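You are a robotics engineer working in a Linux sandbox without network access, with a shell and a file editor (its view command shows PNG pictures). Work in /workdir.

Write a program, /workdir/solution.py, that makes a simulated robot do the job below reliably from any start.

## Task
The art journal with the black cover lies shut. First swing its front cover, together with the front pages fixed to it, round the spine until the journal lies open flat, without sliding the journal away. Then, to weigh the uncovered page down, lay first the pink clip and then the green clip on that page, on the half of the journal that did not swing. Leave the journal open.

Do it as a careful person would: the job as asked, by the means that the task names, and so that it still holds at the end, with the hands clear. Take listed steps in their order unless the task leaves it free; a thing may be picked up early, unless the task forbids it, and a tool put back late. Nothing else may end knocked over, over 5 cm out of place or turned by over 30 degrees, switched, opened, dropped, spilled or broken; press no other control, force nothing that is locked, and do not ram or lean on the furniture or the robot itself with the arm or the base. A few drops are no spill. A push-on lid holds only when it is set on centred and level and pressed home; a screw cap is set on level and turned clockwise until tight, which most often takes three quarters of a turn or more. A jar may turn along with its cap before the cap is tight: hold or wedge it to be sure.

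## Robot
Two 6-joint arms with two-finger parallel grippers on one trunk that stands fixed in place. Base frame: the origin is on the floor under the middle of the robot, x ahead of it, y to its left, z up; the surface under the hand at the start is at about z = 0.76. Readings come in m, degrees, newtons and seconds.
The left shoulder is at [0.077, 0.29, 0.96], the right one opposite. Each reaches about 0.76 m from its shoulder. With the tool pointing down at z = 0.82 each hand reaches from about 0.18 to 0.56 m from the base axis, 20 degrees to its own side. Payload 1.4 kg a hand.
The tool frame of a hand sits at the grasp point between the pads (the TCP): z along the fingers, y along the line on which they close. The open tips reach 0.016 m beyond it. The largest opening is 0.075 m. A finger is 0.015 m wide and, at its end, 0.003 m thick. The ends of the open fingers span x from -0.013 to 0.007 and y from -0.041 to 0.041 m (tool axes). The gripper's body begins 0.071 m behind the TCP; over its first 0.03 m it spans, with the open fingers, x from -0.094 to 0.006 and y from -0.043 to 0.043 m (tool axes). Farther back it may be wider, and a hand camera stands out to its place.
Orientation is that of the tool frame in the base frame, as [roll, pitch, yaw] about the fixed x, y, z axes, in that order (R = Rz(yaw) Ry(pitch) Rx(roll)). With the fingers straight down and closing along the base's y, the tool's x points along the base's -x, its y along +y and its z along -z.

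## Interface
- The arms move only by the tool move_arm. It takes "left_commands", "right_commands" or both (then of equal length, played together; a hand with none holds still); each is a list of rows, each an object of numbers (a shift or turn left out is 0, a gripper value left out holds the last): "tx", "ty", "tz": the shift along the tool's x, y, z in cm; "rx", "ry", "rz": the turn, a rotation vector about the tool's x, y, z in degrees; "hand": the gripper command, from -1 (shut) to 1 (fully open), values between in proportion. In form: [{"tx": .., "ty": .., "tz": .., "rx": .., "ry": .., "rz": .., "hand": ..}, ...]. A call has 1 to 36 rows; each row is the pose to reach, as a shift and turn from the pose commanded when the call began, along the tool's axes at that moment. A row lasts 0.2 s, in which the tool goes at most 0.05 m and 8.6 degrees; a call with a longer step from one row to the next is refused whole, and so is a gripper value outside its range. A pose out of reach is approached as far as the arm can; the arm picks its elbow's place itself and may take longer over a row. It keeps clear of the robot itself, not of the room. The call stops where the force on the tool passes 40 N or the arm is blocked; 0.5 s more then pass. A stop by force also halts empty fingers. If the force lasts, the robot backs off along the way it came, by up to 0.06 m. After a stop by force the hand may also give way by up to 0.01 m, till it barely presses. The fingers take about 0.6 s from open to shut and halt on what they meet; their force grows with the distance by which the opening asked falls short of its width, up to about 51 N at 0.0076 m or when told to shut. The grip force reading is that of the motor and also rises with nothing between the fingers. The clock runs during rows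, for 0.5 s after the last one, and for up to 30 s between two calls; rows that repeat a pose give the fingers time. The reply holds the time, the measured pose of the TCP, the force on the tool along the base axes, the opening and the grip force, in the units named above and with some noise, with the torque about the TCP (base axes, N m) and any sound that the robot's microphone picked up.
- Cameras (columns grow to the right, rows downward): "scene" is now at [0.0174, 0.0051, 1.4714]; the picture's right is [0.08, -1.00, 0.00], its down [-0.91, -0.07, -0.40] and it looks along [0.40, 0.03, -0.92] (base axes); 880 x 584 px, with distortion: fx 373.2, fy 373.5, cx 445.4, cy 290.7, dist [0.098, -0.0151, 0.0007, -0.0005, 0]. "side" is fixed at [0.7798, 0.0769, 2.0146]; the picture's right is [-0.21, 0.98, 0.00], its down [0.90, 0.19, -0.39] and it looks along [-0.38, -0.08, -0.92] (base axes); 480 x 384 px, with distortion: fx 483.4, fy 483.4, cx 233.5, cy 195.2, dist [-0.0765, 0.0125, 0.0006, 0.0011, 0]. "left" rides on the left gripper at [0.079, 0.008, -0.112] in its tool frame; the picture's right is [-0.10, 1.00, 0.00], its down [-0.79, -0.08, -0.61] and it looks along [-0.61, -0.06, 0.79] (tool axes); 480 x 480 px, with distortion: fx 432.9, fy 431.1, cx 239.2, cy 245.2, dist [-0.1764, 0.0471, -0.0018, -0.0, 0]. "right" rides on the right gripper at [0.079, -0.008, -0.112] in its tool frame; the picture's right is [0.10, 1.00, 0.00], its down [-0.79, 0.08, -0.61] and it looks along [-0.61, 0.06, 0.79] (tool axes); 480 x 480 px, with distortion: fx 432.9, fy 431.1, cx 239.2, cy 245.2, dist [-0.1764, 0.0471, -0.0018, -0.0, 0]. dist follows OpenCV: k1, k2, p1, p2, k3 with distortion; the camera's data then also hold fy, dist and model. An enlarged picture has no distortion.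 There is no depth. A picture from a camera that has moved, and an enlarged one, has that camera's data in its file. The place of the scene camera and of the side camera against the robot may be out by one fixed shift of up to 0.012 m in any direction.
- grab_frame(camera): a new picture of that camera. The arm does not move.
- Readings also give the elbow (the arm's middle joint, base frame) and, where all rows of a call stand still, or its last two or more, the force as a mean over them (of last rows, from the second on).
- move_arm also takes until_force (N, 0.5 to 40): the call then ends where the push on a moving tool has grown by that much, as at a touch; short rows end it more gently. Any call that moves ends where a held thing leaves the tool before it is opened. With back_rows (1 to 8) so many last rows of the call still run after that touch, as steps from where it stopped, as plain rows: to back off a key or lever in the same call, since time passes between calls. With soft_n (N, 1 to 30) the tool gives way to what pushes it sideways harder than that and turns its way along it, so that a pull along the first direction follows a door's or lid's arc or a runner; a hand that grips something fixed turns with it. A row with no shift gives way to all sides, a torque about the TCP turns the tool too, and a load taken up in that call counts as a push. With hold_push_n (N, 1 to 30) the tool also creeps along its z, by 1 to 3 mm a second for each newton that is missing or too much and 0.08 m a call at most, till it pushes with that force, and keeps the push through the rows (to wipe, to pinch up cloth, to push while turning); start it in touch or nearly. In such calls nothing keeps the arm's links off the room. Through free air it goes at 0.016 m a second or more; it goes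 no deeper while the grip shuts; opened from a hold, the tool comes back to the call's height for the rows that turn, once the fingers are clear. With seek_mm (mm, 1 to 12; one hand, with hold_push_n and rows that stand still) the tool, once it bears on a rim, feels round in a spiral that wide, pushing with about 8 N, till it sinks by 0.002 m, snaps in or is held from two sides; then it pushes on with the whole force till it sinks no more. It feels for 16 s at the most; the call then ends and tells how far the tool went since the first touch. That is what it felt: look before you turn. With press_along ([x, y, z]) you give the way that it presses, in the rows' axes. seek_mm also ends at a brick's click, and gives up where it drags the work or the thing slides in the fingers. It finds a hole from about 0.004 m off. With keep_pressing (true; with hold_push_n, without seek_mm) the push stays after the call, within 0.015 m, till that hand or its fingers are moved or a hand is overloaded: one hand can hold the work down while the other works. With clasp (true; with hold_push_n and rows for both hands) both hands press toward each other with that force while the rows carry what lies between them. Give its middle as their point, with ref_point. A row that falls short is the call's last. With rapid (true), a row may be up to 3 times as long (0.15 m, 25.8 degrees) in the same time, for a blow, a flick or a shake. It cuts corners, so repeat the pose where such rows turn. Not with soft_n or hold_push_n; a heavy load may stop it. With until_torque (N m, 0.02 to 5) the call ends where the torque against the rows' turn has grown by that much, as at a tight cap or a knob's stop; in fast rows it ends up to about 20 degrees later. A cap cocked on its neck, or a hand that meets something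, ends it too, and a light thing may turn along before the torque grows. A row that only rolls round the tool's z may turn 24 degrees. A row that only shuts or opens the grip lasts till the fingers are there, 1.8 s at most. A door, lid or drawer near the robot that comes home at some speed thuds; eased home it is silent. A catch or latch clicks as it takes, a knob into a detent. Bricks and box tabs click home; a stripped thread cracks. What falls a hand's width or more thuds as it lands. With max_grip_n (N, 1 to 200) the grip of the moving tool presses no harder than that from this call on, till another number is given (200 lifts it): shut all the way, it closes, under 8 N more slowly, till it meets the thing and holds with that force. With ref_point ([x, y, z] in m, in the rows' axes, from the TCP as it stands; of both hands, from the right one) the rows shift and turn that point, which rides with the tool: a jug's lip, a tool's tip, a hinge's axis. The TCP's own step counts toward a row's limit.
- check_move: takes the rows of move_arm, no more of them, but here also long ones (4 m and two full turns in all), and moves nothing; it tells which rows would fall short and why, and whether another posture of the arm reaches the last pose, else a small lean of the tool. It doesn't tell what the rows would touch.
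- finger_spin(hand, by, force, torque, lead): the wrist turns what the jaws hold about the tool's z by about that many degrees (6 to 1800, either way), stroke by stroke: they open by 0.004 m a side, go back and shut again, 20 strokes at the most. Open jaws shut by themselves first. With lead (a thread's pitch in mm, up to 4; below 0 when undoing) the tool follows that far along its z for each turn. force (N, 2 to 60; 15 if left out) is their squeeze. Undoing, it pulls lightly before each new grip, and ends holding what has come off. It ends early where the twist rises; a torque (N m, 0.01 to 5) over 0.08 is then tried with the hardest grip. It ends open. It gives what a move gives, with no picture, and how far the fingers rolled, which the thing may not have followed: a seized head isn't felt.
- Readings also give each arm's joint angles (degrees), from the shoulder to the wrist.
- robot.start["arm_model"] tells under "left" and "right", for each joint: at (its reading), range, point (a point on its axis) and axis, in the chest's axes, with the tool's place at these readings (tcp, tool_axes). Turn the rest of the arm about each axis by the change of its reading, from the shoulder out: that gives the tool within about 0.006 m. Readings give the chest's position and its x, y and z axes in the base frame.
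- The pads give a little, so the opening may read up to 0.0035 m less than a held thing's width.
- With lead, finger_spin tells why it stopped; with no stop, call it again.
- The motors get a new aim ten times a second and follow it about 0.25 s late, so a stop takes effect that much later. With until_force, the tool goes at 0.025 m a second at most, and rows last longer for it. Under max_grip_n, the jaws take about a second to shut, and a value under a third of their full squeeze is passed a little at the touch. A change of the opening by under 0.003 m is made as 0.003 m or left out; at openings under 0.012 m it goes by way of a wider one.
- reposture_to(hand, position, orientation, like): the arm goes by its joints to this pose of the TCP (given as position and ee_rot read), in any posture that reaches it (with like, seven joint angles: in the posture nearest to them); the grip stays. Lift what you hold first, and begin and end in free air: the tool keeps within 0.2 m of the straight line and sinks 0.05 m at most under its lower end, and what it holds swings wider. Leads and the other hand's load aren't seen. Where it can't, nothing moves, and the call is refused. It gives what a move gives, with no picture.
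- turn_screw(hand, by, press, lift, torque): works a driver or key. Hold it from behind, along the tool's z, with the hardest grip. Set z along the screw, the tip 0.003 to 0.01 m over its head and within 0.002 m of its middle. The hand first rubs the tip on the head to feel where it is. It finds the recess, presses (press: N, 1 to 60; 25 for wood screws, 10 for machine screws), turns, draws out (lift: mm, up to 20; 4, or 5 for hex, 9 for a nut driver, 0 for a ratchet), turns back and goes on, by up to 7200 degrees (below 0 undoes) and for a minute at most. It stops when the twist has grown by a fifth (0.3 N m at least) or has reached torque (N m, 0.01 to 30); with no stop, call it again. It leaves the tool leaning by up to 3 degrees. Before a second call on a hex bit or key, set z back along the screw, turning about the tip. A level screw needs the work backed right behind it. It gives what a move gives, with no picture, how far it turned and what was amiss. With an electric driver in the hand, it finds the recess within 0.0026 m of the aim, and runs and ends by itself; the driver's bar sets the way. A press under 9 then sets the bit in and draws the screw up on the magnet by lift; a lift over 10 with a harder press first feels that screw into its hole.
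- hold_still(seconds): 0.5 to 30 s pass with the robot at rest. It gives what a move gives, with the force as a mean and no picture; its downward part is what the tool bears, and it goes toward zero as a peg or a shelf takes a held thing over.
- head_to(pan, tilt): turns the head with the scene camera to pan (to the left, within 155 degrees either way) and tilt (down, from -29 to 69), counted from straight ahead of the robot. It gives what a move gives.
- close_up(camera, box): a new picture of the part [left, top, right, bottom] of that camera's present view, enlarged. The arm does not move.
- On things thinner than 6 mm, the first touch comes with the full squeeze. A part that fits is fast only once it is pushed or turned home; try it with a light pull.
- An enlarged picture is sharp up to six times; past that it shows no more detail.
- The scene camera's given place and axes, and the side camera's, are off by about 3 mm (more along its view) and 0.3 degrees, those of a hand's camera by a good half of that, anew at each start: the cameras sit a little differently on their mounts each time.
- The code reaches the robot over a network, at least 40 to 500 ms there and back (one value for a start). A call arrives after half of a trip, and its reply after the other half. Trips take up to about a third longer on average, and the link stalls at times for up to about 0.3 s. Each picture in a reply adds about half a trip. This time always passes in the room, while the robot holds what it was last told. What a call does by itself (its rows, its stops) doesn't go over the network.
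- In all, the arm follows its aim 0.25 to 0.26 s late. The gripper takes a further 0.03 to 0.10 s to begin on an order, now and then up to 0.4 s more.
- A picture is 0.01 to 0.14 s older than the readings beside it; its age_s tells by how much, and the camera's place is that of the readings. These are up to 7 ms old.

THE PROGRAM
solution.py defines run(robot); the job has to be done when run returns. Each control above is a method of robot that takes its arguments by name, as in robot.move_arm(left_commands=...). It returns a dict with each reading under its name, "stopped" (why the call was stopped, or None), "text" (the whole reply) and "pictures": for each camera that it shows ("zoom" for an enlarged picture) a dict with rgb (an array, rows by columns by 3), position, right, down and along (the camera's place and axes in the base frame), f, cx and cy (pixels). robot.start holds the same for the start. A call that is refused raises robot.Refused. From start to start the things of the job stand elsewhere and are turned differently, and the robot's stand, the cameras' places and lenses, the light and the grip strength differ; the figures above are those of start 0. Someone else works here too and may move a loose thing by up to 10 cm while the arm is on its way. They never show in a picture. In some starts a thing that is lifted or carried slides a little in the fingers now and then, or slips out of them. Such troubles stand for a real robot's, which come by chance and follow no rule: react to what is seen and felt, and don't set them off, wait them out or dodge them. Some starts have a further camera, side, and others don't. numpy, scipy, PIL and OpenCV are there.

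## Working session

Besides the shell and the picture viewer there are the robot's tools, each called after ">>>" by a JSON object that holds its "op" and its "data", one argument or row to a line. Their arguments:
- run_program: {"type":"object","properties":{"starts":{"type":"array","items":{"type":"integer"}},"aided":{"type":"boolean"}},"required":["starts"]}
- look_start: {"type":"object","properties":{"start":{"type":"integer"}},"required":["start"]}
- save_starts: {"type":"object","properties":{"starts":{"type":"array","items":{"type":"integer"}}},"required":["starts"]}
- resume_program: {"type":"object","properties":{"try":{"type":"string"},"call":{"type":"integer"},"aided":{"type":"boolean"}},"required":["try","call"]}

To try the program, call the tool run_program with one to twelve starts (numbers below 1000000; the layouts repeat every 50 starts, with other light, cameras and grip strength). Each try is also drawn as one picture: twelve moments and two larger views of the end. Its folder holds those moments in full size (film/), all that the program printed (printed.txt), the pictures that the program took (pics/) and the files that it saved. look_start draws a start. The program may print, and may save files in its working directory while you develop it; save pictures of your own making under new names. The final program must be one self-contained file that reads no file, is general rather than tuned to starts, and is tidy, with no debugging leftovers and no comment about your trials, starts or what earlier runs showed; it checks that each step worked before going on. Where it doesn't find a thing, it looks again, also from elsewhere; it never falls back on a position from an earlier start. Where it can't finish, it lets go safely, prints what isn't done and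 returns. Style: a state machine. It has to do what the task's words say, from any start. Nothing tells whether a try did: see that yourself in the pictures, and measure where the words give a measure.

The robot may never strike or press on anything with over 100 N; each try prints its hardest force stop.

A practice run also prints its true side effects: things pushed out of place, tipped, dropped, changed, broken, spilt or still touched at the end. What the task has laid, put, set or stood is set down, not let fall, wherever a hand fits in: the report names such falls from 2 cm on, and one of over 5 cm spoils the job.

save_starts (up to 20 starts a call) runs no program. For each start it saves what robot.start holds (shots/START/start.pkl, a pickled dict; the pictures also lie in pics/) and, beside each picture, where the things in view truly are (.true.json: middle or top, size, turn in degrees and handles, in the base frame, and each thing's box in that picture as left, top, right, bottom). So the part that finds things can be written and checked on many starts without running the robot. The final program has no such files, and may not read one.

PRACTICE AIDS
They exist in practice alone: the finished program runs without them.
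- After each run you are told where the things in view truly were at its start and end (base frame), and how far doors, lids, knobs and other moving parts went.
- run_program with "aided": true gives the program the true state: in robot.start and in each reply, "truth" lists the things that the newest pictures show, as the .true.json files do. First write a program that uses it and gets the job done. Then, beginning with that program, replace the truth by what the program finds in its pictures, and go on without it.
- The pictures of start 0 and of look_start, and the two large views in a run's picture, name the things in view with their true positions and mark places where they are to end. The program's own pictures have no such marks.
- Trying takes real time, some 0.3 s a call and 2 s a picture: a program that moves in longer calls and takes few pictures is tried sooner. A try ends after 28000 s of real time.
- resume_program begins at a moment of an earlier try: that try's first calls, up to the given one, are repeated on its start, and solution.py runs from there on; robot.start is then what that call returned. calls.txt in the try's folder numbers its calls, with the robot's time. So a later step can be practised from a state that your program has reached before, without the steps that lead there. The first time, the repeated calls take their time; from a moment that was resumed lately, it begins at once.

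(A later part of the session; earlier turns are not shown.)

```bash
cd /workdir; cat build.sh; wc -l src/*.py; ls runs | tail -30; cat src/a_geom.py src/b_arm.py
```

```text
#!/bin/bash
cd /workdir; cat src/a_geom.py src/b_arm.py src/c_see.py src/d_clip.py src/e_job.py > solution.py
[ "$1" = final ] || cat src/z_dev.py >> solution.py
python -c "import ast;ast.parse(open('solution.py').read())" && wc -l solution.py
  123 src/a_geom.py
  245 src/b_arm.py
  248 src/c_see.py
   85 src/d_clip.py
   26 src/dev_clip.py
   77 src/dev_open.py
  548 src/e_job.py
   17 src/x_body.py
   14 src/x_roll.py
   17 src/x_sweep.py
   69 src/z_dev.py
 1469 total
018_start156
019_start124
019_start202
019_start209
019_start216
019_start218
019_start220
019_start221
019_start222
019_start227
020_start30
020_start31
020_start32
020_start33
020_start34
020_start35
020_start36
020_start37
020_start38
020_start39
021_start36
023_start36
023_start86
024_start136
024_start36
024_start86
025_start36
025_start86
026_start36
026_start86
"""Open the art journal, then weigh its uncovered page down with the pink and the green clip.

One hand lifts the cover by its index tab; the other, or the same where only it can reach, takes the
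cover between loosely open fingers and lowers it on the far side. The right hand lays the clips on the page.
The journal's known outline also serves to find the true place of each hand.
All lengths are in metres; angles are in degrees unless a name says otherwise.
"""
from itertools import product

import cv2
import numpy as np
from scipy.optimize import least_squares, minimize
from scipy.spatial import ConvexHull
from scipy.spatial.transform import Rotation

UP = np.array([0.0, 0.0, 1.0])
DESK_Z = 0.76
WORK_AREA = ((0.14, 0.86), (-0.42, 0.32))

# The journal's frame: origin in the middle of the hinge, x to the fore edge,
# y from the tail to the head, z up.
HINGE_Z = 0.7735
COVER_X = (0.003, 0.1351)
PAGE_WIDTH = 0.1325
HALF_LENGTH = 0.108
COVER_TOP = 0.0055
TAB_END = 0.1568
TAB_Y = (-0.0198, -0.0034)
TAB_Z = 0.0036
TAB_MIDDLE = np.array([0.1465, np.mean(TAB_Y), TAB_Z])
FLAT_OPEN = 182.0

# The clips in the order of their laying, with the least tint that counts as their colour.
CLIP_TINTS = {"pink": 0.13, "green": 0.07}

# The robot's own bulk, with a margin.
PLATE_FRONT, PLATE_TOP = 0.18, 0.875
FOOT_RADIUS = 0.08

# The gripper, in the tool's frame.
FULL_OPENING = 0.075
FORK_OPENING = 0.034
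TIP_X, TIP_Z = 0.003, 0.016
TIP_GAP = 0.004  # between the fingertips and what a gripped clip lies on


class Trouble(Exception):
    """A step could not be carried out."""


# ---------------------------------------------------------------- geometry

def unit(vector):
    vector = np.asarray(vector, float)
    return vector / np.linalg.norm(vector)


def turn(rotvec_rad):
    return cv2.Rodrigues(np.asarray(rotvec_rad, float))[0]


def turn_about(axis, degrees):
    return turn(unit(axis) * np.radians(degrees))


def rotvec_of(matrix):
    return Rotation.from_matrix(matrix).as_rotvec()


def level(degrees):
    """The level unit vector with this heading."""
    return np.array([np.cos(np.radians(degrees)), np.sin(np.radians(degrees)), 0.0])


def heading_of(vector):
    return np.degrees(np.arctan2(vector[1], vector[0]))


def tool_axes(heading, lean, roll=0.0):
    """Fingers leaning from straight down towards a heading, then rolled about themselves."""
    down = np.diag([-1.0, 1.0, -1.0])
    return turn_about(UP, heading) @ turn_about([0, 1, 0], -lean) @ down @ turn_about(UP, roll)


class Pose:
    def __init__(self, p, R):
        self.p, self.R = np.asarray(p, float), np.asarray(R, float)

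    @staticmethod
    def placing(own_point, point, R):
        """The pose with axes R that has its own_point at point."""
        return Pose(np.asarray(point) - R @ np.asarray(own_point), R)

    def __call__(self, points):
        return np.asarray(points, float) @ self.R.T + self.p

    def __matmul__(self, other):
        return Pose(self(other.p), self.R @ other.R)

    @property
    def heading(self):
        return heading_of(self.R[:, 0])

    def inverse(self):
        return Pose(-self.R.T @ self.p, self.R.T)

    def shifted(self, shift):
        return Pose(self.p + shift, self.R)

    def towards(self, other, share):
        return Pose(self.p + (other.p - self.p) * share,
                    turn(rotvec_of(other.R @ self.R.T) * share) @ self.R)

    def steps_to(self, other, stride, swing):
        """How many steps of at most this length and angle lead to the other pose."""
        angle = np.degrees(np.linalg.norm(rotvec_of(other.R @ self.R.T)))
        return int(max(1, np.ceil(np.linalg.norm(other.p - self.p) / stride), np.ceil(angle / swing)))


def cover_pose(journal, angle):
    """The frame of the front cover when it has swung by this angle."""
    return journal @ Pose(np.zeros(3), turn_about([0, -1, 0], angle))


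# ---------------------------------------------------------------- arms

class Chain:
    """Kinematics of one arm, over its six moving joints."""
    MOVING = [0, 1, 3, 4, 5, 6]
    LEAST_ELBOW_BEND = 22.0

    def __init__(self, start, side):
        model = start["arm_model"][side]
        chest = Pose(start["chest position"], np.array(start["chest axes"]).T)
        self.home = np.array(model["at"])[self.MOVING]
        self.low, self.high = np.array(model["range"], float)[self.MOVING].T
        self.low[2] = max(self.low[2], self.LEAST_ELBOW_BEND)
        self.points = chest(np.array(model["point"])[self.MOVING])
        self.axes = [unit(chest.R @ axis) for axis in np.array(model["axis"])[self.MOVING]]
        axes = Rotation.from_matrix(np.array(model["tool_axes"]).T).as_matrix()
        self.tool = chest @ Pose(model["tcp"], axes)

    def forward(self, joints):
        """The tool's pose and its Jacobian (per radian)."""
        link, points, axes = Pose(np.zeros(3), np.eye(3)), [], []
        for point, axis, change in zip(self.points, self.axes, np.radians(joints - self.home)):
            points.append(link(point))
            axes.append(link.R @ axis)
            link = link @ Pose.placing(point, point, turn(axis * change))
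        tool = link @ self.tool
        return tool, np.vstack([np.cross(axes, tool.p - np.array(points)).T, np.transpose(axes)])

    def solve(self, pose, near):
        """Joint angles for a pose, regardless of their ranges, or None."""
        joints, weight = np.array(near, float), np.array([1, 1, 1, 0.2, 0.2, 0.2])
        for _ in range(40):
            tool, jacobian = self.forward(joints)
            error = weight * np.r_[pose.p - tool.p, rotvec_of(pose.R @ tool.R.T)]
            if np.linalg.norm(error) < 5e-5:
                return joints
            jacobian = jacobian * weight[:, None]
            step = np.degrees(jacobian.T @ np.linalg.solve(jacobian @ jacobian.T + 2e-5 * np.eye(6), error))
            joints += step * min(1.0, 25.0 / np.abs(step).max())
            joints = np.clip(joints, self.low - 10, self.high + 10)
        return None

    def between(self, start, goal, stride, swing):
        """Even steps from one joint position to another, with a limit to the tool's shift and turn in each."""
        count = 1
        while True:
            path = list(np.linspace(start, goal, count + 1))
            poses = [self.forward(joints)[0] for joints in path]
            if all(a.steps_to(b, stride, swing) == 1 for a, b in zip(poses, poses[1:])):
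                return path[1:]
            count += 1 + count // 6

    def slack(self, joints):
        """The least distance of a joint from the end of its range."""
        return min((joints - self.low).min(), (self.high - joints).min())

    def clears_robot(self, joints):
        """Whether the hand keeps off the plate that bears the arms, and off this arm's foot."""
        points = self.forward(joints)[0](np.vstack(gripper_parts(0.05) + (CAMERA_BOX,)))
        at_plate = (points[:, 0] < PLATE_FRONT) & (points[:, 2] < PLATE_TOP)
        at_foot = np.linalg.norm((points - self.points[0])[:, :2], axis=1) < FOOT_RADIUS
        return not (at_plate | at_foot).any()


class Hand:
    """One arm. Poses going in and out are true ones; the joints' zero errors are allowed for."""
    ROWS_A_CALL = 36
    FRICTION = np.array([0.15, 0.55, 0.35, 0.3, 0.3, 0.25])  # how far each joint trails its command

    def __init__(self, robot, side):
        self.robot, self.side = robot, side
        self.chain = Chain(robot.start, side)
        self.base = self.chain.points[0]
        self.errors = np.zeros(9)  # six joint zeros (radians) and the base's shift
        self.sightings = []
        self.opening = FULL_OPENING
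        self.take_readings(robot.start)
        self.aim = self.command = self.joints  # where the joints are to go, and what they were told
        self.mount = self.read.inverse() @ Camera(robot.start["pictures"][side]).pose

    def take_readings(self, reply):
        axes = Rotation.from_euler("xyz", reply[self.side + "_ee_rot"], degrees=True).as_matrix()
        self.read = Pose(reply[self.side + "_position"], axes)
        self.width = reply[self.side + "_width"]
        self.joints = np.array(reply[self.side + "_joint angles"])[Chain.MOVING]
        exact = self.chain.solve(self.read, self.joints)
        if exact is not None:
            self.joints = exact

    def pose_at(self, joints):
        return self.chain.forward(joints + np.degrees(self.errors[:6]))[0].shifted(self.errors[6:])

    @property
    def pose(self):
        return self.pose_at(self.joints)

    def bearing(self, point):
        return heading_of(point - self.base)

    def joints_for(self, pose, near=None, slack=1.0):
        """Joint readings at which the tool truly has this pose, or None if it is out of reach."""
        joints = self.chain.solve(pose.shifted(-self.errors[6:]), self.chain.home if near is None else near)
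        if joints is None:
            return None
        joints = joints - np.degrees(self.errors[:6])
        return joints if self.chain.slack(joints) >= slack else None

    def reaches(self, *poses):
        postures = (self.joints_for(pose, slack=3.0) for pose in poses)
        return all(joints is not None and self.chain.clears_robot(joints) for joints in postures)

    def learn(self, sightings):
        """Work out the errors from pairs of joint readings and the tool's true pose (a Kalman filter)."""
        self.errors, self.sightings = np.zeros(9), sightings
        doubt = np.diag(np.r_[[0.02] * 3, [0.045] * 3, 0.007, 0.007, 0.003] ** 2)
        noise = np.diag(np.r_[[0.0015] * 3, [0.006] * 3] ** 2)
        for joints, measured in sightings:
            believed = self.pose_at(joints)
            effect = np.hstack([self.chain.forward(joints)[1], np.eye(6, 3)])
            gain = doubt @ effect.T @ np.linalg.inv(effect @ doubt @ effect.T + noise)
            self.errors += gain @ np.r_[measured.p - believed.p, rotvec_of(measured.R @ believed.R.T)]
            doubt = (np.eye(9) - gain @ effect) @ doubt

    def look(self):
        """A picture from the hand's camera, with its true pose and the hand masked out."""
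        camera = Camera(self.robot.grab_frame(camera=self.side)["pictures"][self.side])
        joints = self.chain.solve(camera.pose @ self.mount.inverse(), self.joints)
        if joints is not None:
            self.joints = joints
        camera.pose = self.pose @ self.mount
        for part in gripper_parts(self.width):
            outline = cv2.convexHull(camera.project(self.pose(part)).astype(np.int32))
            cv2.fillConvexPoly(camera.hidden, outline, 1)
        return camera

    def play(self, path, opening=None, **options):
        """Run through joint positions, leading each joint by its friction."""
        if opening is not None:
            self.opening = opening
        commands = [self.command]
        for joints in path:
            drag = np.clip(commands[-1] - self.aim + 10 * (joints - self.aim), -self.FRICTION, self.FRICTION)
            commands += self.chain.between(commands[-1], joints + drag, 0.048, 8.4)
            self.aim = joints
        for first in range(1, len(commands), self.ROWS_A_CALL):
            self.send(commands[first:first + self.ROWS_A_CALL], **options)

    def send(self, commands, **options):
        """One call of the robot, with a row for each joint position."""
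        origin, rows = self.chain.forward(self.command)[0].inverse(), []
        grip = float(np.clip(2 * self.opening / FULL_OPENING - 1, -1, 1))
        for joints in commands:
            step = origin @ self.chain.forward(joints)[0]
            numbers = np.r_[step.p * 100, np.degrees(rotvec_of(step.R))].tolist()
            rows.append(dict(zip(("tx", "ty", "tz", "rx", "ry", "rz"), numbers), hand=grip))
        try:
            reply = self.robot.move_arm(**{self.side + "_commands": rows}, **options)
        except self.robot.Refused as refusal:
            self.aim = self.command
            raise Trouble(f"a move of the {self.side} arm was refused: {refusal}") from refusal
        self.take_readings(reply)
        self.command = commands[-1]
        far_off = self.chain.forward(self.command)[0].steps_to(self.read, 0.04, 9.0) > 1
        if reply["stopped"] or far_off or "out of reach" in reply["text"]:
            self.aim = self.command = self.joints
        if reply["stopped"] or far_off:
            raise Trouble(f"the {self.side} arm stopped: {reply['stopped'] or 'it fell short'}")

    def travel(self, pose, opening=None):
        """Go through free air by the joints."""
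        goal = self.joints_for(pose)
        if goal is None:
            raise Trouble(f"the {self.side} arm cannot reach {np.round(pose.p, 3)}")
        self.play(self.chain.between(self.aim, goal, 0.04, 7.0), opening)

    def follow(self, poses, stride=0.02, lead=False):
        """Go in straight lines through the poses; with lead, aim ahead by as much as the arm now trails."""
        ahead = np.clip(self.aim - self.joints, -2.0, 2.0) if lead else 0.0
        path, joints = [], self.aim - ahead
        last = self.pose_at(joints)
        for pose in poses:
            count = last.steps_to(pose, stride, 5.6)
            for step in range(1, count + 1):
                joints = self.joints_for(last.towards(pose, step / count), joints, slack=-1.0)
                if joints is None:
                    raise Trouble(f"the {self.side} arm cannot reach {np.round(pose.p, 3)}")
                path.append(joints + ahead)
            last = pose
        self.play(path)

    def settle(self, pose, within):
        """Make up for what is left of the joints' lag by aiming beyond the pose."""
        goal = self.joints_for(pose, self.joints, slack=-1.0)
        for _ in range(2):
            if goal is not None and np.linalg.norm(self.pose.p - pose.p) > within:
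                self.play([self.aim + np.clip(0.8 * (goal - self.joints), -0.8, 0.8)])

    def set_opening(self, opening, **options):
        self.play([self.aim] * 3, opening, **options)

    def retreat(self, shift):
        """Make as much of a straight move as is in reach."""
        poses = [self.pose.shifted(shift * share) for share in (1.0, 0.75, 0.5, 0.25, 0.0)]
        self.follow([next(filter(self.reaches, poses), poses[-1])], 0.012)

    def withdraw(self, distance):
        self.retreat(-distance * self.pose.R[:, 2])

    def park(self):
        """Wait high up on this arm's own side, out of the scene camera's view."""
        heading = 25 if self.side == "left" else -25
        pose = Pose(np.r_[self.base[:2], 1.0] + 0.26 * level(heading), tool_axes(heading, 5))
        if np.linalg.norm(self.pose.p - pose.p) > 0.04:
            self.travel(pose, FULL_OPENING)

    def viewpoints(self, target, headings, distance=0.34):
        """For each heading, the steepest reachable pose with the target in clear view beyond the fingers."""
        focus = self.mount.p + unit([-0.36, 0, 0.93]) * distance
        for heading in headings:
            poses = (Pose.placing(focus, target, tool_axes(heading, lean)) for lean in range(20, 50, 5))
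            pose = next(filter(self.reaches, poses), None)
            if pose is not None:
                yield pose


CAMERA_BOX = np.array([(x, y, z) for x in (0.06, 0.1) for y in (-0.03, 0.03) for z in (-0.135, -0.1)])


def gripper_parts(width):
    """Convex point sets, in the tool's frame, that enclose the fingers, their rail and the body."""
    finger = np.array([(0.010, -0.002, 0.019), (-0.004, -0.003, 0.019), (0.010, 0.006, 0.019),
                       (0.012, 0.031, -0.05), (0.012, 0.031, -0.065), (0.012, -0.002, -0.065),
                       (-0.004, 0.005, 0.019), (-0.09, -0.002, -0.05), (-0.09, 0.018, -0.05),
                       (-0.09, -0.002, -0.07)]) + [0, width / 2, 0]
    rail = np.array([(x, y, z) for x in (0.01, 0.0) for y in np.linspace(-0.06, 0.06, 5) for z in (-0.059, -0.1)])
    body = np.array([(x, y, z) for x in (-0.094, 0.006) for y in (-0.043, 0.043) for z in (-0.071, -0.101)])
    return finger, finger * [1, -1, 1], rail, body


def clearance(poses, width, points):
    """How far the points stay outside the gripper at all of these poses (at least)."""
    local = np.vstack([pose.inverse()(points) for pose in poses])
    faces = [ConvexHull(part).equations for part in gripper_parts(width) + (CAMERA_BOX,)]
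    return min((local @ face[:, :3].T + face[:, 3]).max(1).min() for face in faces)
```

```bash
cd /workdir; cat src/e_job.py | head -520
```

```text
# ---------------------------------------------------------------- looking over the desk

class Overview:
    """The cameras that see the whole desk."""
    HEAD_POSES = ((-5, 58), (-24, 64), (14, 50))

    def __init__(self, robot):
        self.robot = robot
        self.places = [("scene", head) for head in self.HEAD_POSES]
        if "side" in robot.start["pictures"]:
            self.places.append(("side", None))
        self.name = self.head = None
        self.whole = {}
        self.rise = {"scene": 0.0, "side": 0.0}  # how much higher each camera is than it says

    def pictures(self):
        """Pictures of the work area, each from another place."""
        corners = [(x, y, DESK_Z) for x in WORK_AREA[0] for y in WORK_AREA[1]]
        for name, head in self.places:
            self.name = name
            if head not in (None, self.head):
                self.robot.head_to(pan=head[0], tilt=head[1])
                self.head = head
                self.whole.pop(name, None)
            if name not in self.whole:
                self.whole[name] = Camera(self.robot.grab_frame(camera=name)["pictures"][name])
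            yield self.close_up(corners)

    def close_up(self, points):
        whole = self.whole[self.name]
        pixels = whole.project(points)
        low = np.clip(pixels.min(0), 0, whole.size - 41)
        high = np.clip(pixels.max(0), low + 40, whole.size - 1)
        reply = self.robot.close_up(camera=self.name, box=np.r_[low, high].astype(int).tolist())
        camera = Camera(reply["pictures"]["zoom"])
        camera.pose = camera.pose.shifted(UP * self.rise[self.name])
        return camera

    def find_shut_journal(self, picture):
        for guess in guess_journal(picture)[:2]:
            camera = self.close_up(guess([(x, y, 0) for x in (-0.03, 0.19) for y in (-0.14, 0.14)]))
            journal = OUTLINE.fit(camera, guess, (0.02, 0.01, 0.1), 0.015)
            if journal is not None and abs(HINGE_Z - journal.p[2]) < 0.025:
                rise = HINGE_Z - journal.p[2]
                self.rise[self.name] += rise
                picture.pose = picture.pose.shifted(UP * rise)
                return journal.shifted(UP * rise)
        return None

    def find_journal(self):
        """The journal's pose, whether it lies open, and the picture that showed it."""
        for picture in self.pictures():
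            journal = find_open_journal(picture)
            if journal is not None:
                return journal, True, picture
            journal = self.find_shut_journal(picture)
            if journal is not None:
                return journal, False, picture
        raise Trouble("the journal is nowhere to be seen, shut or open")


# ---------------------------------------------------------------- poses of the hands

def backed(pose, distance):
    return pose.shifted(-distance * pose.R[:, 2])


class Way:
    """One way of opening the journal: a hand hooks the tab and lifts, and a hand forks the cover at one end.

    end is 1 for a fork at the tail edge, and -1 for the mirror image of it all at the head edge.
    skew is the hook's heading, counted from straight at the fore edge; slant is the fork's, towards the hinge.
    A hand that works alone comes to the tab from that end, turns into the fork while it lifts, and slides along.
    """
    FORK_STANDOFF = 0.07

    def __init__(self, hooking, forking, end, skew, slant):
        self.hooking, self.forking, self.alone = hooking, forking, hooking is forking
        self.end, self.skew, self.slant = end, skew, slant
        self.lean, self.lift_angle, self.fork_angle = (55, 68, 90) if self.alone else (50, 47, 50)
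        self.lower_finger = -end if self.alone else end
        self.tip = np.array([TIP_X, self.lower_finger * FULL_OPENING / 2, TIP_Z])

    @staticmethod
    def options(left, right):
        """All ways, best first."""
        for end, hooking, forking in ((1, right, left), (-1, left, right)):
            for slant, skew in product((25, 31, 38, 46), (0, 15, -15, 30)):
                yield Way(hooking, forking, end, skew, slant)
        for end, hand in ((1, right), (-1, left)):
            for slant, skew in product((31, 25), (-70, -87, -95)):
                yield Way(hand, hand, end, skew, slant)

    def hook(self, journal, angle=0.0, out=0.0, up=0.0):
        """The wide open hand with its lower fingertip under the tab of a cover at this angle.

        On the way up it goes deeper, and swings clear of the other hand or round into the fork.
        """
        skew = self.skew if self.alone else np.interp(angle, (15, 45), (self.skew, 12))
        R = tool_axes(journal.heading + 180 + self.end * skew, self.lean, -90 * self.lower_finger)
        edge, outward = np.array([TAB_END, TAB_MIDDLE[1], TAB_Z]), np.array([1.0, 0, 0])
        if self.alone:
            edge, outward = edge - [0.006, self.end * np.ptp(TAB_Y) / 2, 0], np.array([0.4, -self.end, 0])
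            ahead = self.fork(journal, max(angle, 38) + self.fork_angle - self.lift_angle)
            R = Pose(edge, R).towards(ahead, np.interp(angle, (6, 38), (0, 1))).R
        tip = cover_pose(journal, angle)(edge) + np.interp(angle, (0, 6), (0.015, 0.02)) * R[:, 2]
        return Pose.placing(self.tip, tip + journal.R @ (out * outward + up * UP), R)

    def hover(self, journal):
        """The hooking hand over the tab, from where its camera sees enough of the cover."""
        if self.alone:
            return self.hook(journal).shifted(journal.R @ [0.003, -0.07 * self.end, 0.06])
        return self.hook(journal, out=0.02, up=0.06)

    def slide(self, journal):
        """A lone hand's poses astride the upright cover: at the tab, at the corner, and at the end."""
        fork, plane = self.fork(journal, self.fork_angle), cover_pose(journal, self.fork_angle).R
        return [fork.shifted(plane @ [high, self.end * along, 0]) for high, along in ((0.034, 0.075), (0.03, 0), (0, 0))]

    def fork(self, journal, angle):
        """The hand with a finger on either side of the end of a cover at this angle.

        On the way up the fingers lie in the cover's plane, so that they do not wedge the journal away;
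        on the way down they slope to the desk, so that the hand stays above it.
        """
        slope, depth = np.interp(angle, (70, 170), (self.slant, 28)), 0.032
        R = tool_axes(journal.heading + 90 * self.end, 90 - slope, self.end * min(90 - angle, 0))
        R = turn_about(journal.R[:, 1], max(90 - angle, 0)) @ R
        cover = cover_pose(journal, angle)
        edge = cover([0.102, -self.end * HALF_LENGTH, 0.003 - depth / 2 * R[:, 2] @ cover.R[:, 2]])
        return Pose.placing([0, 0, TIP_Z - depth], edge, R)

    def exit(self, journal):
        """The fork's last poses: with the cover all but down, slipped out from under it, and raised."""
        last = self.fork(journal, 170)
        lowest = min(last([TIP_X, side * (FORK_OPENING / 2 + 0.003), TIP_Z])[2] for side in (-1, 1))
        last = last.shifted(UP * (DESK_Z + 0.005 - lowest))
        shifts = np.array([(0, 0, 0), (0, -0.052, 0.007), (0, -0.065, 0.1)]) * [1, self.end, 1]
        return [last.shifted(journal.R @ shift) for shift in shifts]

    def fork_poses(self, journal):
        """A sample of the poses of the forking hand."""
        poses = [self.fork(journal, angle) for angle in (self.fork_angle, 90, 115, 140)] + self.exit(journal)
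        if self.alone:
            return poses + self.slide(journal)
        lowest = self.fork(journal, self.lift_angle - 5)
        return poses + [lowest, backed(lowest, self.FORK_STANDOFF), backed(poses[0], self.FORK_STANDOFF)]

    def in_reach(self, journal):
        hooks = [self.hook(journal, angle) for angle in (0, 6, 20, 38, self.lift_angle)]
        return (self.hooking.reaches(*hooks, self.hover(journal))
                and self.forking.reaches(*self.fork_poses(journal)))

    def room(self, journal, clip):
        """How far a clip stays from the hands, and from where the cover comes down."""
        hooks = [self.hook(journal, out=out, up=-0.003) for out in (0, 0.01, 0.02)]
        x, y, _ = journal.inverse()(clip.points).T
        landing = np.max([x, -TAB_END - x, np.abs(y) - HALF_LENGTH], axis=0).min()
        return min(landing, clearance(hooks, FULL_OPENING, clip.points),
                   clearance(self.fork_poses(journal), FORK_OPENING, clip.points))


def near_edge(journal, hand):
    """A frame in the middle of the page's edge that faces an arm, x pointing at the arm; and half that edge."""
    quarters = round((hand.bearing(journal.p) + 180 - journal.heading) / 90)
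    halves = np.roll([PAGE_WIDTH / 2, HALF_LENGTH], quarters)
    middle = [PAGE_WIDTH / 2, 0, 0] + halves[0] * level(90 * quarters)
    return journal @ Pose(middle, turn_about(UP, 90 * quarters)), halves[1]


def tip_height(pose):
    """The height of the fingertips of a hand that closes along a level line."""
    return pose([TIP_X + 0.003, 0, TIP_Z])[2]


def grasp_pose(ground, heading, lean, gap=TIP_GAP):
    """Fingers on both sides of a clip whose middle is over this point, their tips just off the floor."""
    pose = Pose.placing([0, 0, TIP_Z - 0.01], ground, tool_axes(heading, lean))
    return pose.shifted(UP * (ground[2] + gap - tip_height(pose)))


def carried(pose, floor):
    """The pose that has a clip, gripped at this floor's height, just high enough to pass over the other."""
    return pose.shifted(UP * (DESK_Z + 0.042 - floor))


# ---------------------------------------------------------------- the job

class Job:
    """A state machine: each state is a method that returns the next state, or None at the end."""
    MOST_SURVEYS = 18
    HOVER = 0.09
    CLIP_GRIP_N = 25

    def __init__(self, robot):
        self.left, self.right = Hand(robot, "left"), Hand(robot, "right")
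        self.overview = Overview(robot)
        self.surveys = 0
        self.calibrated = self.is_open = False
        self.journal = None
        self.clips = {}
        self.laid = 0  # how many of the clips were set down on the page and are still there
        self.way = self.near_journal = self.angle = None  # for the opening under way
        self.colour = self.spots = self.spot = self.lean = self.release = None  # for the clip under way
        self.leans_tried = []

    def run(self):
        recovery = {self.lift: self.lower_cover, self.take_over: self.free_fork, self.slide_along: self.free_fork,
                    self.free_fork: self.lower_cover, self.pick: self.put_down, self.carry: self.put_down,
                    self.put_down: self.let_go, self.back_off: self.survey}
        state = self.survey
        while state is not None:
            try:
                state = state()
            except Trouble as trouble:
                print(f"Trouble in {state.__name__}: {trouble}")
                state = recovery.get(state, self.back_off)
        missing = [] if self.is_open else ["the journal is not open"]
        missing += [f"the {colour} clip is not laid" for colour in list(CLIP_TINTS)[self.laid:]]
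        print("Not done: " + "; ".join(missing) + "." if missing else "The journal is open, both clips are on it.")

    # ------------------------------------------------------------ looking

    def look_over_desk(self):
        self.right.park()
        self.left.park()
        self.journal, self.is_open, picture = self.overview.find_journal()
        self.clips = {colour: find_clip(picture, colour, self.journal) for colour in CLIP_TINTS}

    def survey(self):
        """With the hands clear, see how things stand and choose the next step."""
        self.surveys += 1
        if self.surveys > self.MOST_SURVEYS + 1:
            return None
        self.look_over_desk()
        if self.is_open:
            step = self.next_clip()
        else:
            self.laid = 0
            step = self.plan_opening if self.calibrated else self.calibrate
        return step if self.surveys <= self.MOST_SURVEYS else None

    def next_clip(self):
        """Turn to the first clip that has not been laid, or is no longer on the page."""
        for count, colour in enumerate(CLIP_TINTS):
            self.clips[colour] = self.clips[colour] or self.search(colour)
            if count == self.laid or not on_page(self.journal, self.clips[colour].points):
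                edge, half = near_edge(self.journal, self.right)
                across = np.clip([0.04, -0.04, 0.065, -0.065], 0.034 - half, half - 0.034)
                self.spots = [edge([-inside, y, 0]) for inside in (0.05, 0.062) for y in across]
                self.laid, self.colour = count, colour
                return self.plan_move
        return None

    def search(self, colour):
        """Look for a clip from the other places, and then with the right hand's camera."""
        for picture in self.overview.pictures():
            clip = find_clip(picture, colour, self.journal)
            if clip is not None:
                return clip
        for target in [np.array([x, y, DESK_Z]) for x in (0.3, 0.5) for y in (-0.3, -0.1, 0.1)]:
            for pose in self.right.viewpoints(target, [self.right.bearing(target)]):
                self.right.travel(pose)
                clip = find_clip(self.right.look(), colour, self.journal)
                if clip is not None:
                    self.right.park()
                    return clip
        raise Trouble(f"the {colour} clip is nowhere to be seen")

    def calibrate(self):
        """Let each hand look at the shut journal, which tells where that hand truly is."""
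        journal, sightings = self.journal, {self.left: [], self.right: []}
        for hand, inward in ((self.left, -1), (self.right, 1)):
            for pose in hand.viewpoints(journal([0.07, 0, 0]), inward * np.array([45, 5, 75, -25])):
                hand.travel(pose)
                seen = sight_journal(hand.look(), journal, (0.03, 0.1, 0.1), 0.02)
                if seen is not None:
                    sightings[hand].append((hand.joints, journal @ seen.inverse() @ hand.pose))
                if len(sightings[hand]) == 2:
                    break
            if not sightings[hand]:
                raise Trouble(f"the {hand.side} hand does not see the journal")
            hand.park()
        self.look_over_desk()
        if journal.steps_to(self.journal, 0.004, 1.5) > 1:
            raise Trouble("the journal has been moved")
        for hand, pairs in sightings.items():
            hand.learn(pairs)
        self.calibrated = True
        return self.plan_opening

    # ------------------------------------------------------------ opening the journal

    def plan_opening(self):
        """Choose a way that is in reach; first move aside a clip that bars it."""
        journal, barred = self.journal, []
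        for way in Way.options(self.left, self.right):
            if way.in_reach(journal):
                rooms = {colour: way.room(journal, clip) for colour, clip in self.clips.items() if clip is not None}
                if min(rooms.values(), default=1.0) > 0.004:
                    self.way = way
                    return self.hook
                barred.append((way, min(rooms, key=rooms.get)))
        if not barred:
            raise Trouble("the cover is out of reach")
        way, self.colour = barred[0]
        edge, _ = near_edge(journal, self.right)
        spots = [np.r_[edge([x, y, 0])[:2], DESK_Z] for x in (0.095, 0.135, 0.175, 0.215) for y in (0.06, 0, -0.06)]
        clips = [Clip(Pose(spot, turn_about(UP, self.right.bearing(spot)))) for spot in spots]
        self.spots = [clip.pose.p for clip in clips if way.room(journal, clip) > 0.015]
        return self.plan_move

    def sight_tab(self, within=0.016):
        """Refresh the journal's pose from the hooking hand's camera."""
        camera = self.way.hooking.look()
        seen = sight_journal(camera, self.near_journal, (0.01, 0.01, 0.02), 0.008, spine=not self.way.alone)
        if seen is None or np.linalg.norm(seen(TAB_MIDDLE) - self.journal(TAB_MIDDLE)) > within:
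            raise Trouble("the tab is not where it was")
        self.near_journal = seen

    def hook(self):
        """Bring the forking hand near, and the hooking hand's lower fingertip under the tab."""
        way, hand = self.way, self.way.hooking
        self.near_journal, self.calibrated = self.journal, False  # a second attempt starts with new sightings
        if not way.alone:
            way.forking.travel(backed(way.fork(self.journal, way.lift_angle), way.FORK_STANDOFF), 0.058)
        hand.travel(way.hover(self.journal), FULL_OPENING)
        if way.alone:  # the arm is stretched far out, where its errors are others
            self.sight_tab(0.028)
            hand.learn(hand.sightings + [(hand.joints, self.journal @ self.near_journal.inverse() @ hand.pose)])
            self.near_journal = self.journal
        self.sight_tab()
        before = way.hook(self.near_journal, out=0.02)
        hand.follow([before.shifted(UP * 0.015)])
        hand.follow([before], 0.006, lead=True)
        self.sight_tab()
        hand.settle(way.hook(self.near_journal, out=0.02), 0.003)
        under = way.hook(self.near_journal, up=-0.001)
        hand.follow([under], 0.005, lead=True)
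        hand.settle(under, 0.0025)
        x, y, z = (hand.pose(way.tip) - under(way.tip)) @ self.near_journal.R
        if x > 0.0055 or abs(y) > 0.007 or z > 0.007:
            raise Trouble("the fingertip has not got under the tab")
        return self.lift

    def check_cover(self, least):
        """Read the cover's angle off its tab, with a hand's camera or from above."""
        arc = self.journal([(x, y, z) for x in (0, 0.17) for y in (-0.06, 0.06) for z in (0, 0.17)])
        for look in (self.way.hooking.look, self.way.forking.look, lambda: self.overview.close_up(arc)):
            angle = tab_angle(look(), self.near_journal)
            if angle is not None and angle >= least:
                self.angle = angle
                return
        raise Trouble("the cover is not up")

    def lift(self):
        """Raise the cover by its tab."""
        way = self.way
        for angle in (angle for angle in (6, 12, 20, 29, 38, 47, 57, 68) if angle <= way.lift_angle):
            way.hooking.follow([way.hook(self.near_journal, angle)], 0.006, lead=True)
            if angle in (20, way.lift_angle):
                self.check_cover(angle - 10)
        return self.slide_along if way.alone else self.take_over

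    def take_over(self):
        """Put the other hand's fingers loosely round the cover, and take the hook away."""
        way = self.way
        fork = way.fork(self.journal, np.clip(self.angle - 1, way.lift_angle - 5, way.fork_angle))
        way.forking.follow([backed(fork, 0.05)], 0.01)
        way.forking.follow([fork], 0.01, lead=True)
        way.forking.set_opening(FORK_OPENING)
        way.hooking.withdraw(0.06)
        self.check_cover(25)
        way.hooking.park()
        return self.lay_open

    def slide_along(self):
        """Close the lone hand's fingers loosely round the cover, and slide them to its end while it stands."""
        hand, (at_tab, *onward) = self.way.forking, self.way.slide(self.journal)
        hand.follow([at_tab], 0.005, lead=True)
        hand.set_opening(FORK_OPENING)
        hand.follow(onward, 0.01)
        self.check_cover(65)
        return self.lay_open

    def lay_open(self):
        """Swing the cover over, lower it to the desk and slip the fingers out."""
        way, hand = self.way, self.way.forking
        hand.follow([way.fork(self.journal, angle) for angle in np.linspace(way.fork_angle, 162, 30)])
        down, out, away = way.exit(self.journal)
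        hand.follow([down], 0.005, lead=True)
        hand.follow([out], 0.005)
        hand.follow([away])
        return self.survey

    # ------------------------------------------------------------ moving a clip

    def other_clips(self):
        return [clip for colour, clip in self.clips.items() if colour != self.colour and clip is not None]

    def grasps(self, clip, lean, askew):
        """Merit, pose and opening of the reachable grasps that close this far from square across a clip."""
        floor = clip.pose.p[2]
        journal = journal_points(self.journal, self.is_open) - UP * (floor - DESK_Z)
        neighbours = np.vstack([journal] + [other.points for other in self.other_clips()])
        openings = np.array([0.054, 0.046] if clip.on_its_side else [0.044, 0.034])
        for heading in clip.pose.heading + np.unique([askew, -askew, 180 + askew, 180 - askew]):
            aside = abs((heading - self.right.bearing(clip.pose.p) + 180) % 360 - 180)
            for shift, rise in ((0, 0), (-0.008, 0), (0.008, 0), (-0.008, 0.011)):
                grasp = grasp_pose(clip.pose([shift, 0, 0]), heading, lean, TIP_GAP + rise)
                if not self.right.reaches(grasp, backed(grasp, self.HOVER), carried(grasp, floor)):
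                    continue
                for opening in openings + 0.0005 * askew:
                    room = clearance([grasp, backed(grasp, 0.02)], opening, neighbours)
                    merit = min(room, 0.004) + 0.2 * (opening - abs(shift)) - 0.4 * rise
                    yield merit - 0.0005 * askew - 1e-5 * aside, grasp, opening

    def choose_grasp(self, clip, lean):
        """The squarest grasp in reach that keeps best clear of the neighbours, or None."""
        for askew in (0, 20, 40):
            options = list(self.grasps(clip, lean, askew))
            if options:
                return max(options, key=lambda option: option[0])
        return None

    def choose_release(self):
        """A free spot that is in reach, a steep lean there, and the pose that sets a clip down on it."""
        def room(spot):
            gaps = [np.linalg.norm((other.points - spot)[:, :2], axis=1).min() for other in self.other_clips()]
            return min(gaps + [0.055])

        for spot in sorted(self.spots, key=room, reverse=True):
            for lean in [*range(15, 46, 3), 8]:
                release = grasp_pose(spot, self.right.bearing(spot), lean)
                if self.right.reaches(release, carried(release, spot[2])):
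                    return spot, lean, release
        raise Trouble(f"no spot for the {self.colour} clip is in reach")

    def plan_move(self):
        """Choose where the clip goes, and a lean of the hand that tilts it as little as may be on the way."""
        self.spot, lean, release = self.choose_release()
        merits = {}
        for tilt in (0, -8, 8, -16, 16, -25):
            choice = self.choose_grasp(self.clips[self.colour], lean + tilt)
            if choice is not None:
                merits[tilt] = choice[0] - 0.0004 * abs(tilt) - 0.002 * self.leans_tried.count(lean + tilt)
        if not merits:
            raise Trouble(f"the {self.colour} clip is out of reach")
        tilt = max(merits, key=merits.get)
        self.lean, self.release = lean + tilt, release.shifted(UP * 0.0004 * abs(tilt))
        self.leans_tried.append(self.lean)
        return self.pick

    def pick(self):
        """Close in on the clip, looking again on the way, and grip it across its waist."""
        right = self.right
        _, grasp, opening = self.choose_grasp(self.clips[self.colour], self.lean)
        right.travel(backed(grasp, self.HOVER), opening)
        for distance, lead in ((0.045, False), (0.018, True)):
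            clip = find_clip(right.look(), self.colour, self.journal)
            choice = clip and self.choose_grasp(clip, self.lean)
            if not choice or grasp.steps_to(choice[1], 0.03, 25) > 1:
                raise Trouble(f"the {self.colour} clip is not where it was")
            self.clips[self.colour] = clip
            _, grasp, right.opening = choice
            right.follow([backed(grasp, distance)], 0.012, lead)
        right.follow([grasp], 0.006, lead=True)
        right.settle(grasp, 0.003)
        if np.linalg.norm(right.pose.p - grasp.p) > 0.01:
            raise Trouble(f"the fingers do not get down beside the {self.colour} clip")
        right.set_opening(0.0, max_grip_n=self.CLIP_GRIP_N)
        self.check_grip()
        return self.carry

    def check_grip(self):
        if not 0.006 < self.right.width < 0.032:
            raise Trouble(f"the {self.colour} clip is not between the fingers")

    def carry(self):
        """Carry the clip low to its spot, coming in over the near edge of the page, and set it down."""
        right, floor = self.right, self.clips[self.colour].pose.p[2]
        release = self.release.shifted(UP * (tip_height(right.pose) - floor - TIP_GAP))
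        above = carried(release, self.spot[2])
        entry = above.shifted(near_edge(self.journal, right)[0].R[:, 0] * (0.09 if self.is_open else 0.0))
        right.follow([carried(right.pose, floor)], 0.01)
        self.check_grip()
        right.follow([entry, above])
        right.follow([release.shifted(UP * 0.012)], 0.008)
        self.check_grip()
        right.follow([release.shifted(-UP * 0.001)], 0.004, lead=True)
        self.check_grip()
        if tip_height(right.pose) > tip_height(release) + 0.016:
            raise Trouble(f"the {self.colour} clip does not get down to its spot")
        self.leans_tried.clear()
        if self.is_open:
            self.laid += 1
        return self.let_go

    def let_go(self):
        """Open the fingers a little and draw them back."""
        self.right.set_opening(self.right.width + 0.026)
        self.right.withdraw(0.08)
        return self.survey

    # ------------------------------------------------------------ getting out of trouble

    def free_fork(self):
        """Take the fork off the cover, or slide the lone hand back to the tab."""
        way, hand = self.way, self.way.forking
        if way.alone:
            hand.follow(way.slide(self.journal)[1::-1], 0.01)
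            hand.set_opening(FULL_OPENING)
        else:
            hand.set_opening(0.058)
            hand.withdraw(0.05)
        return self.lower_cover

    def lower_cover(self):
```

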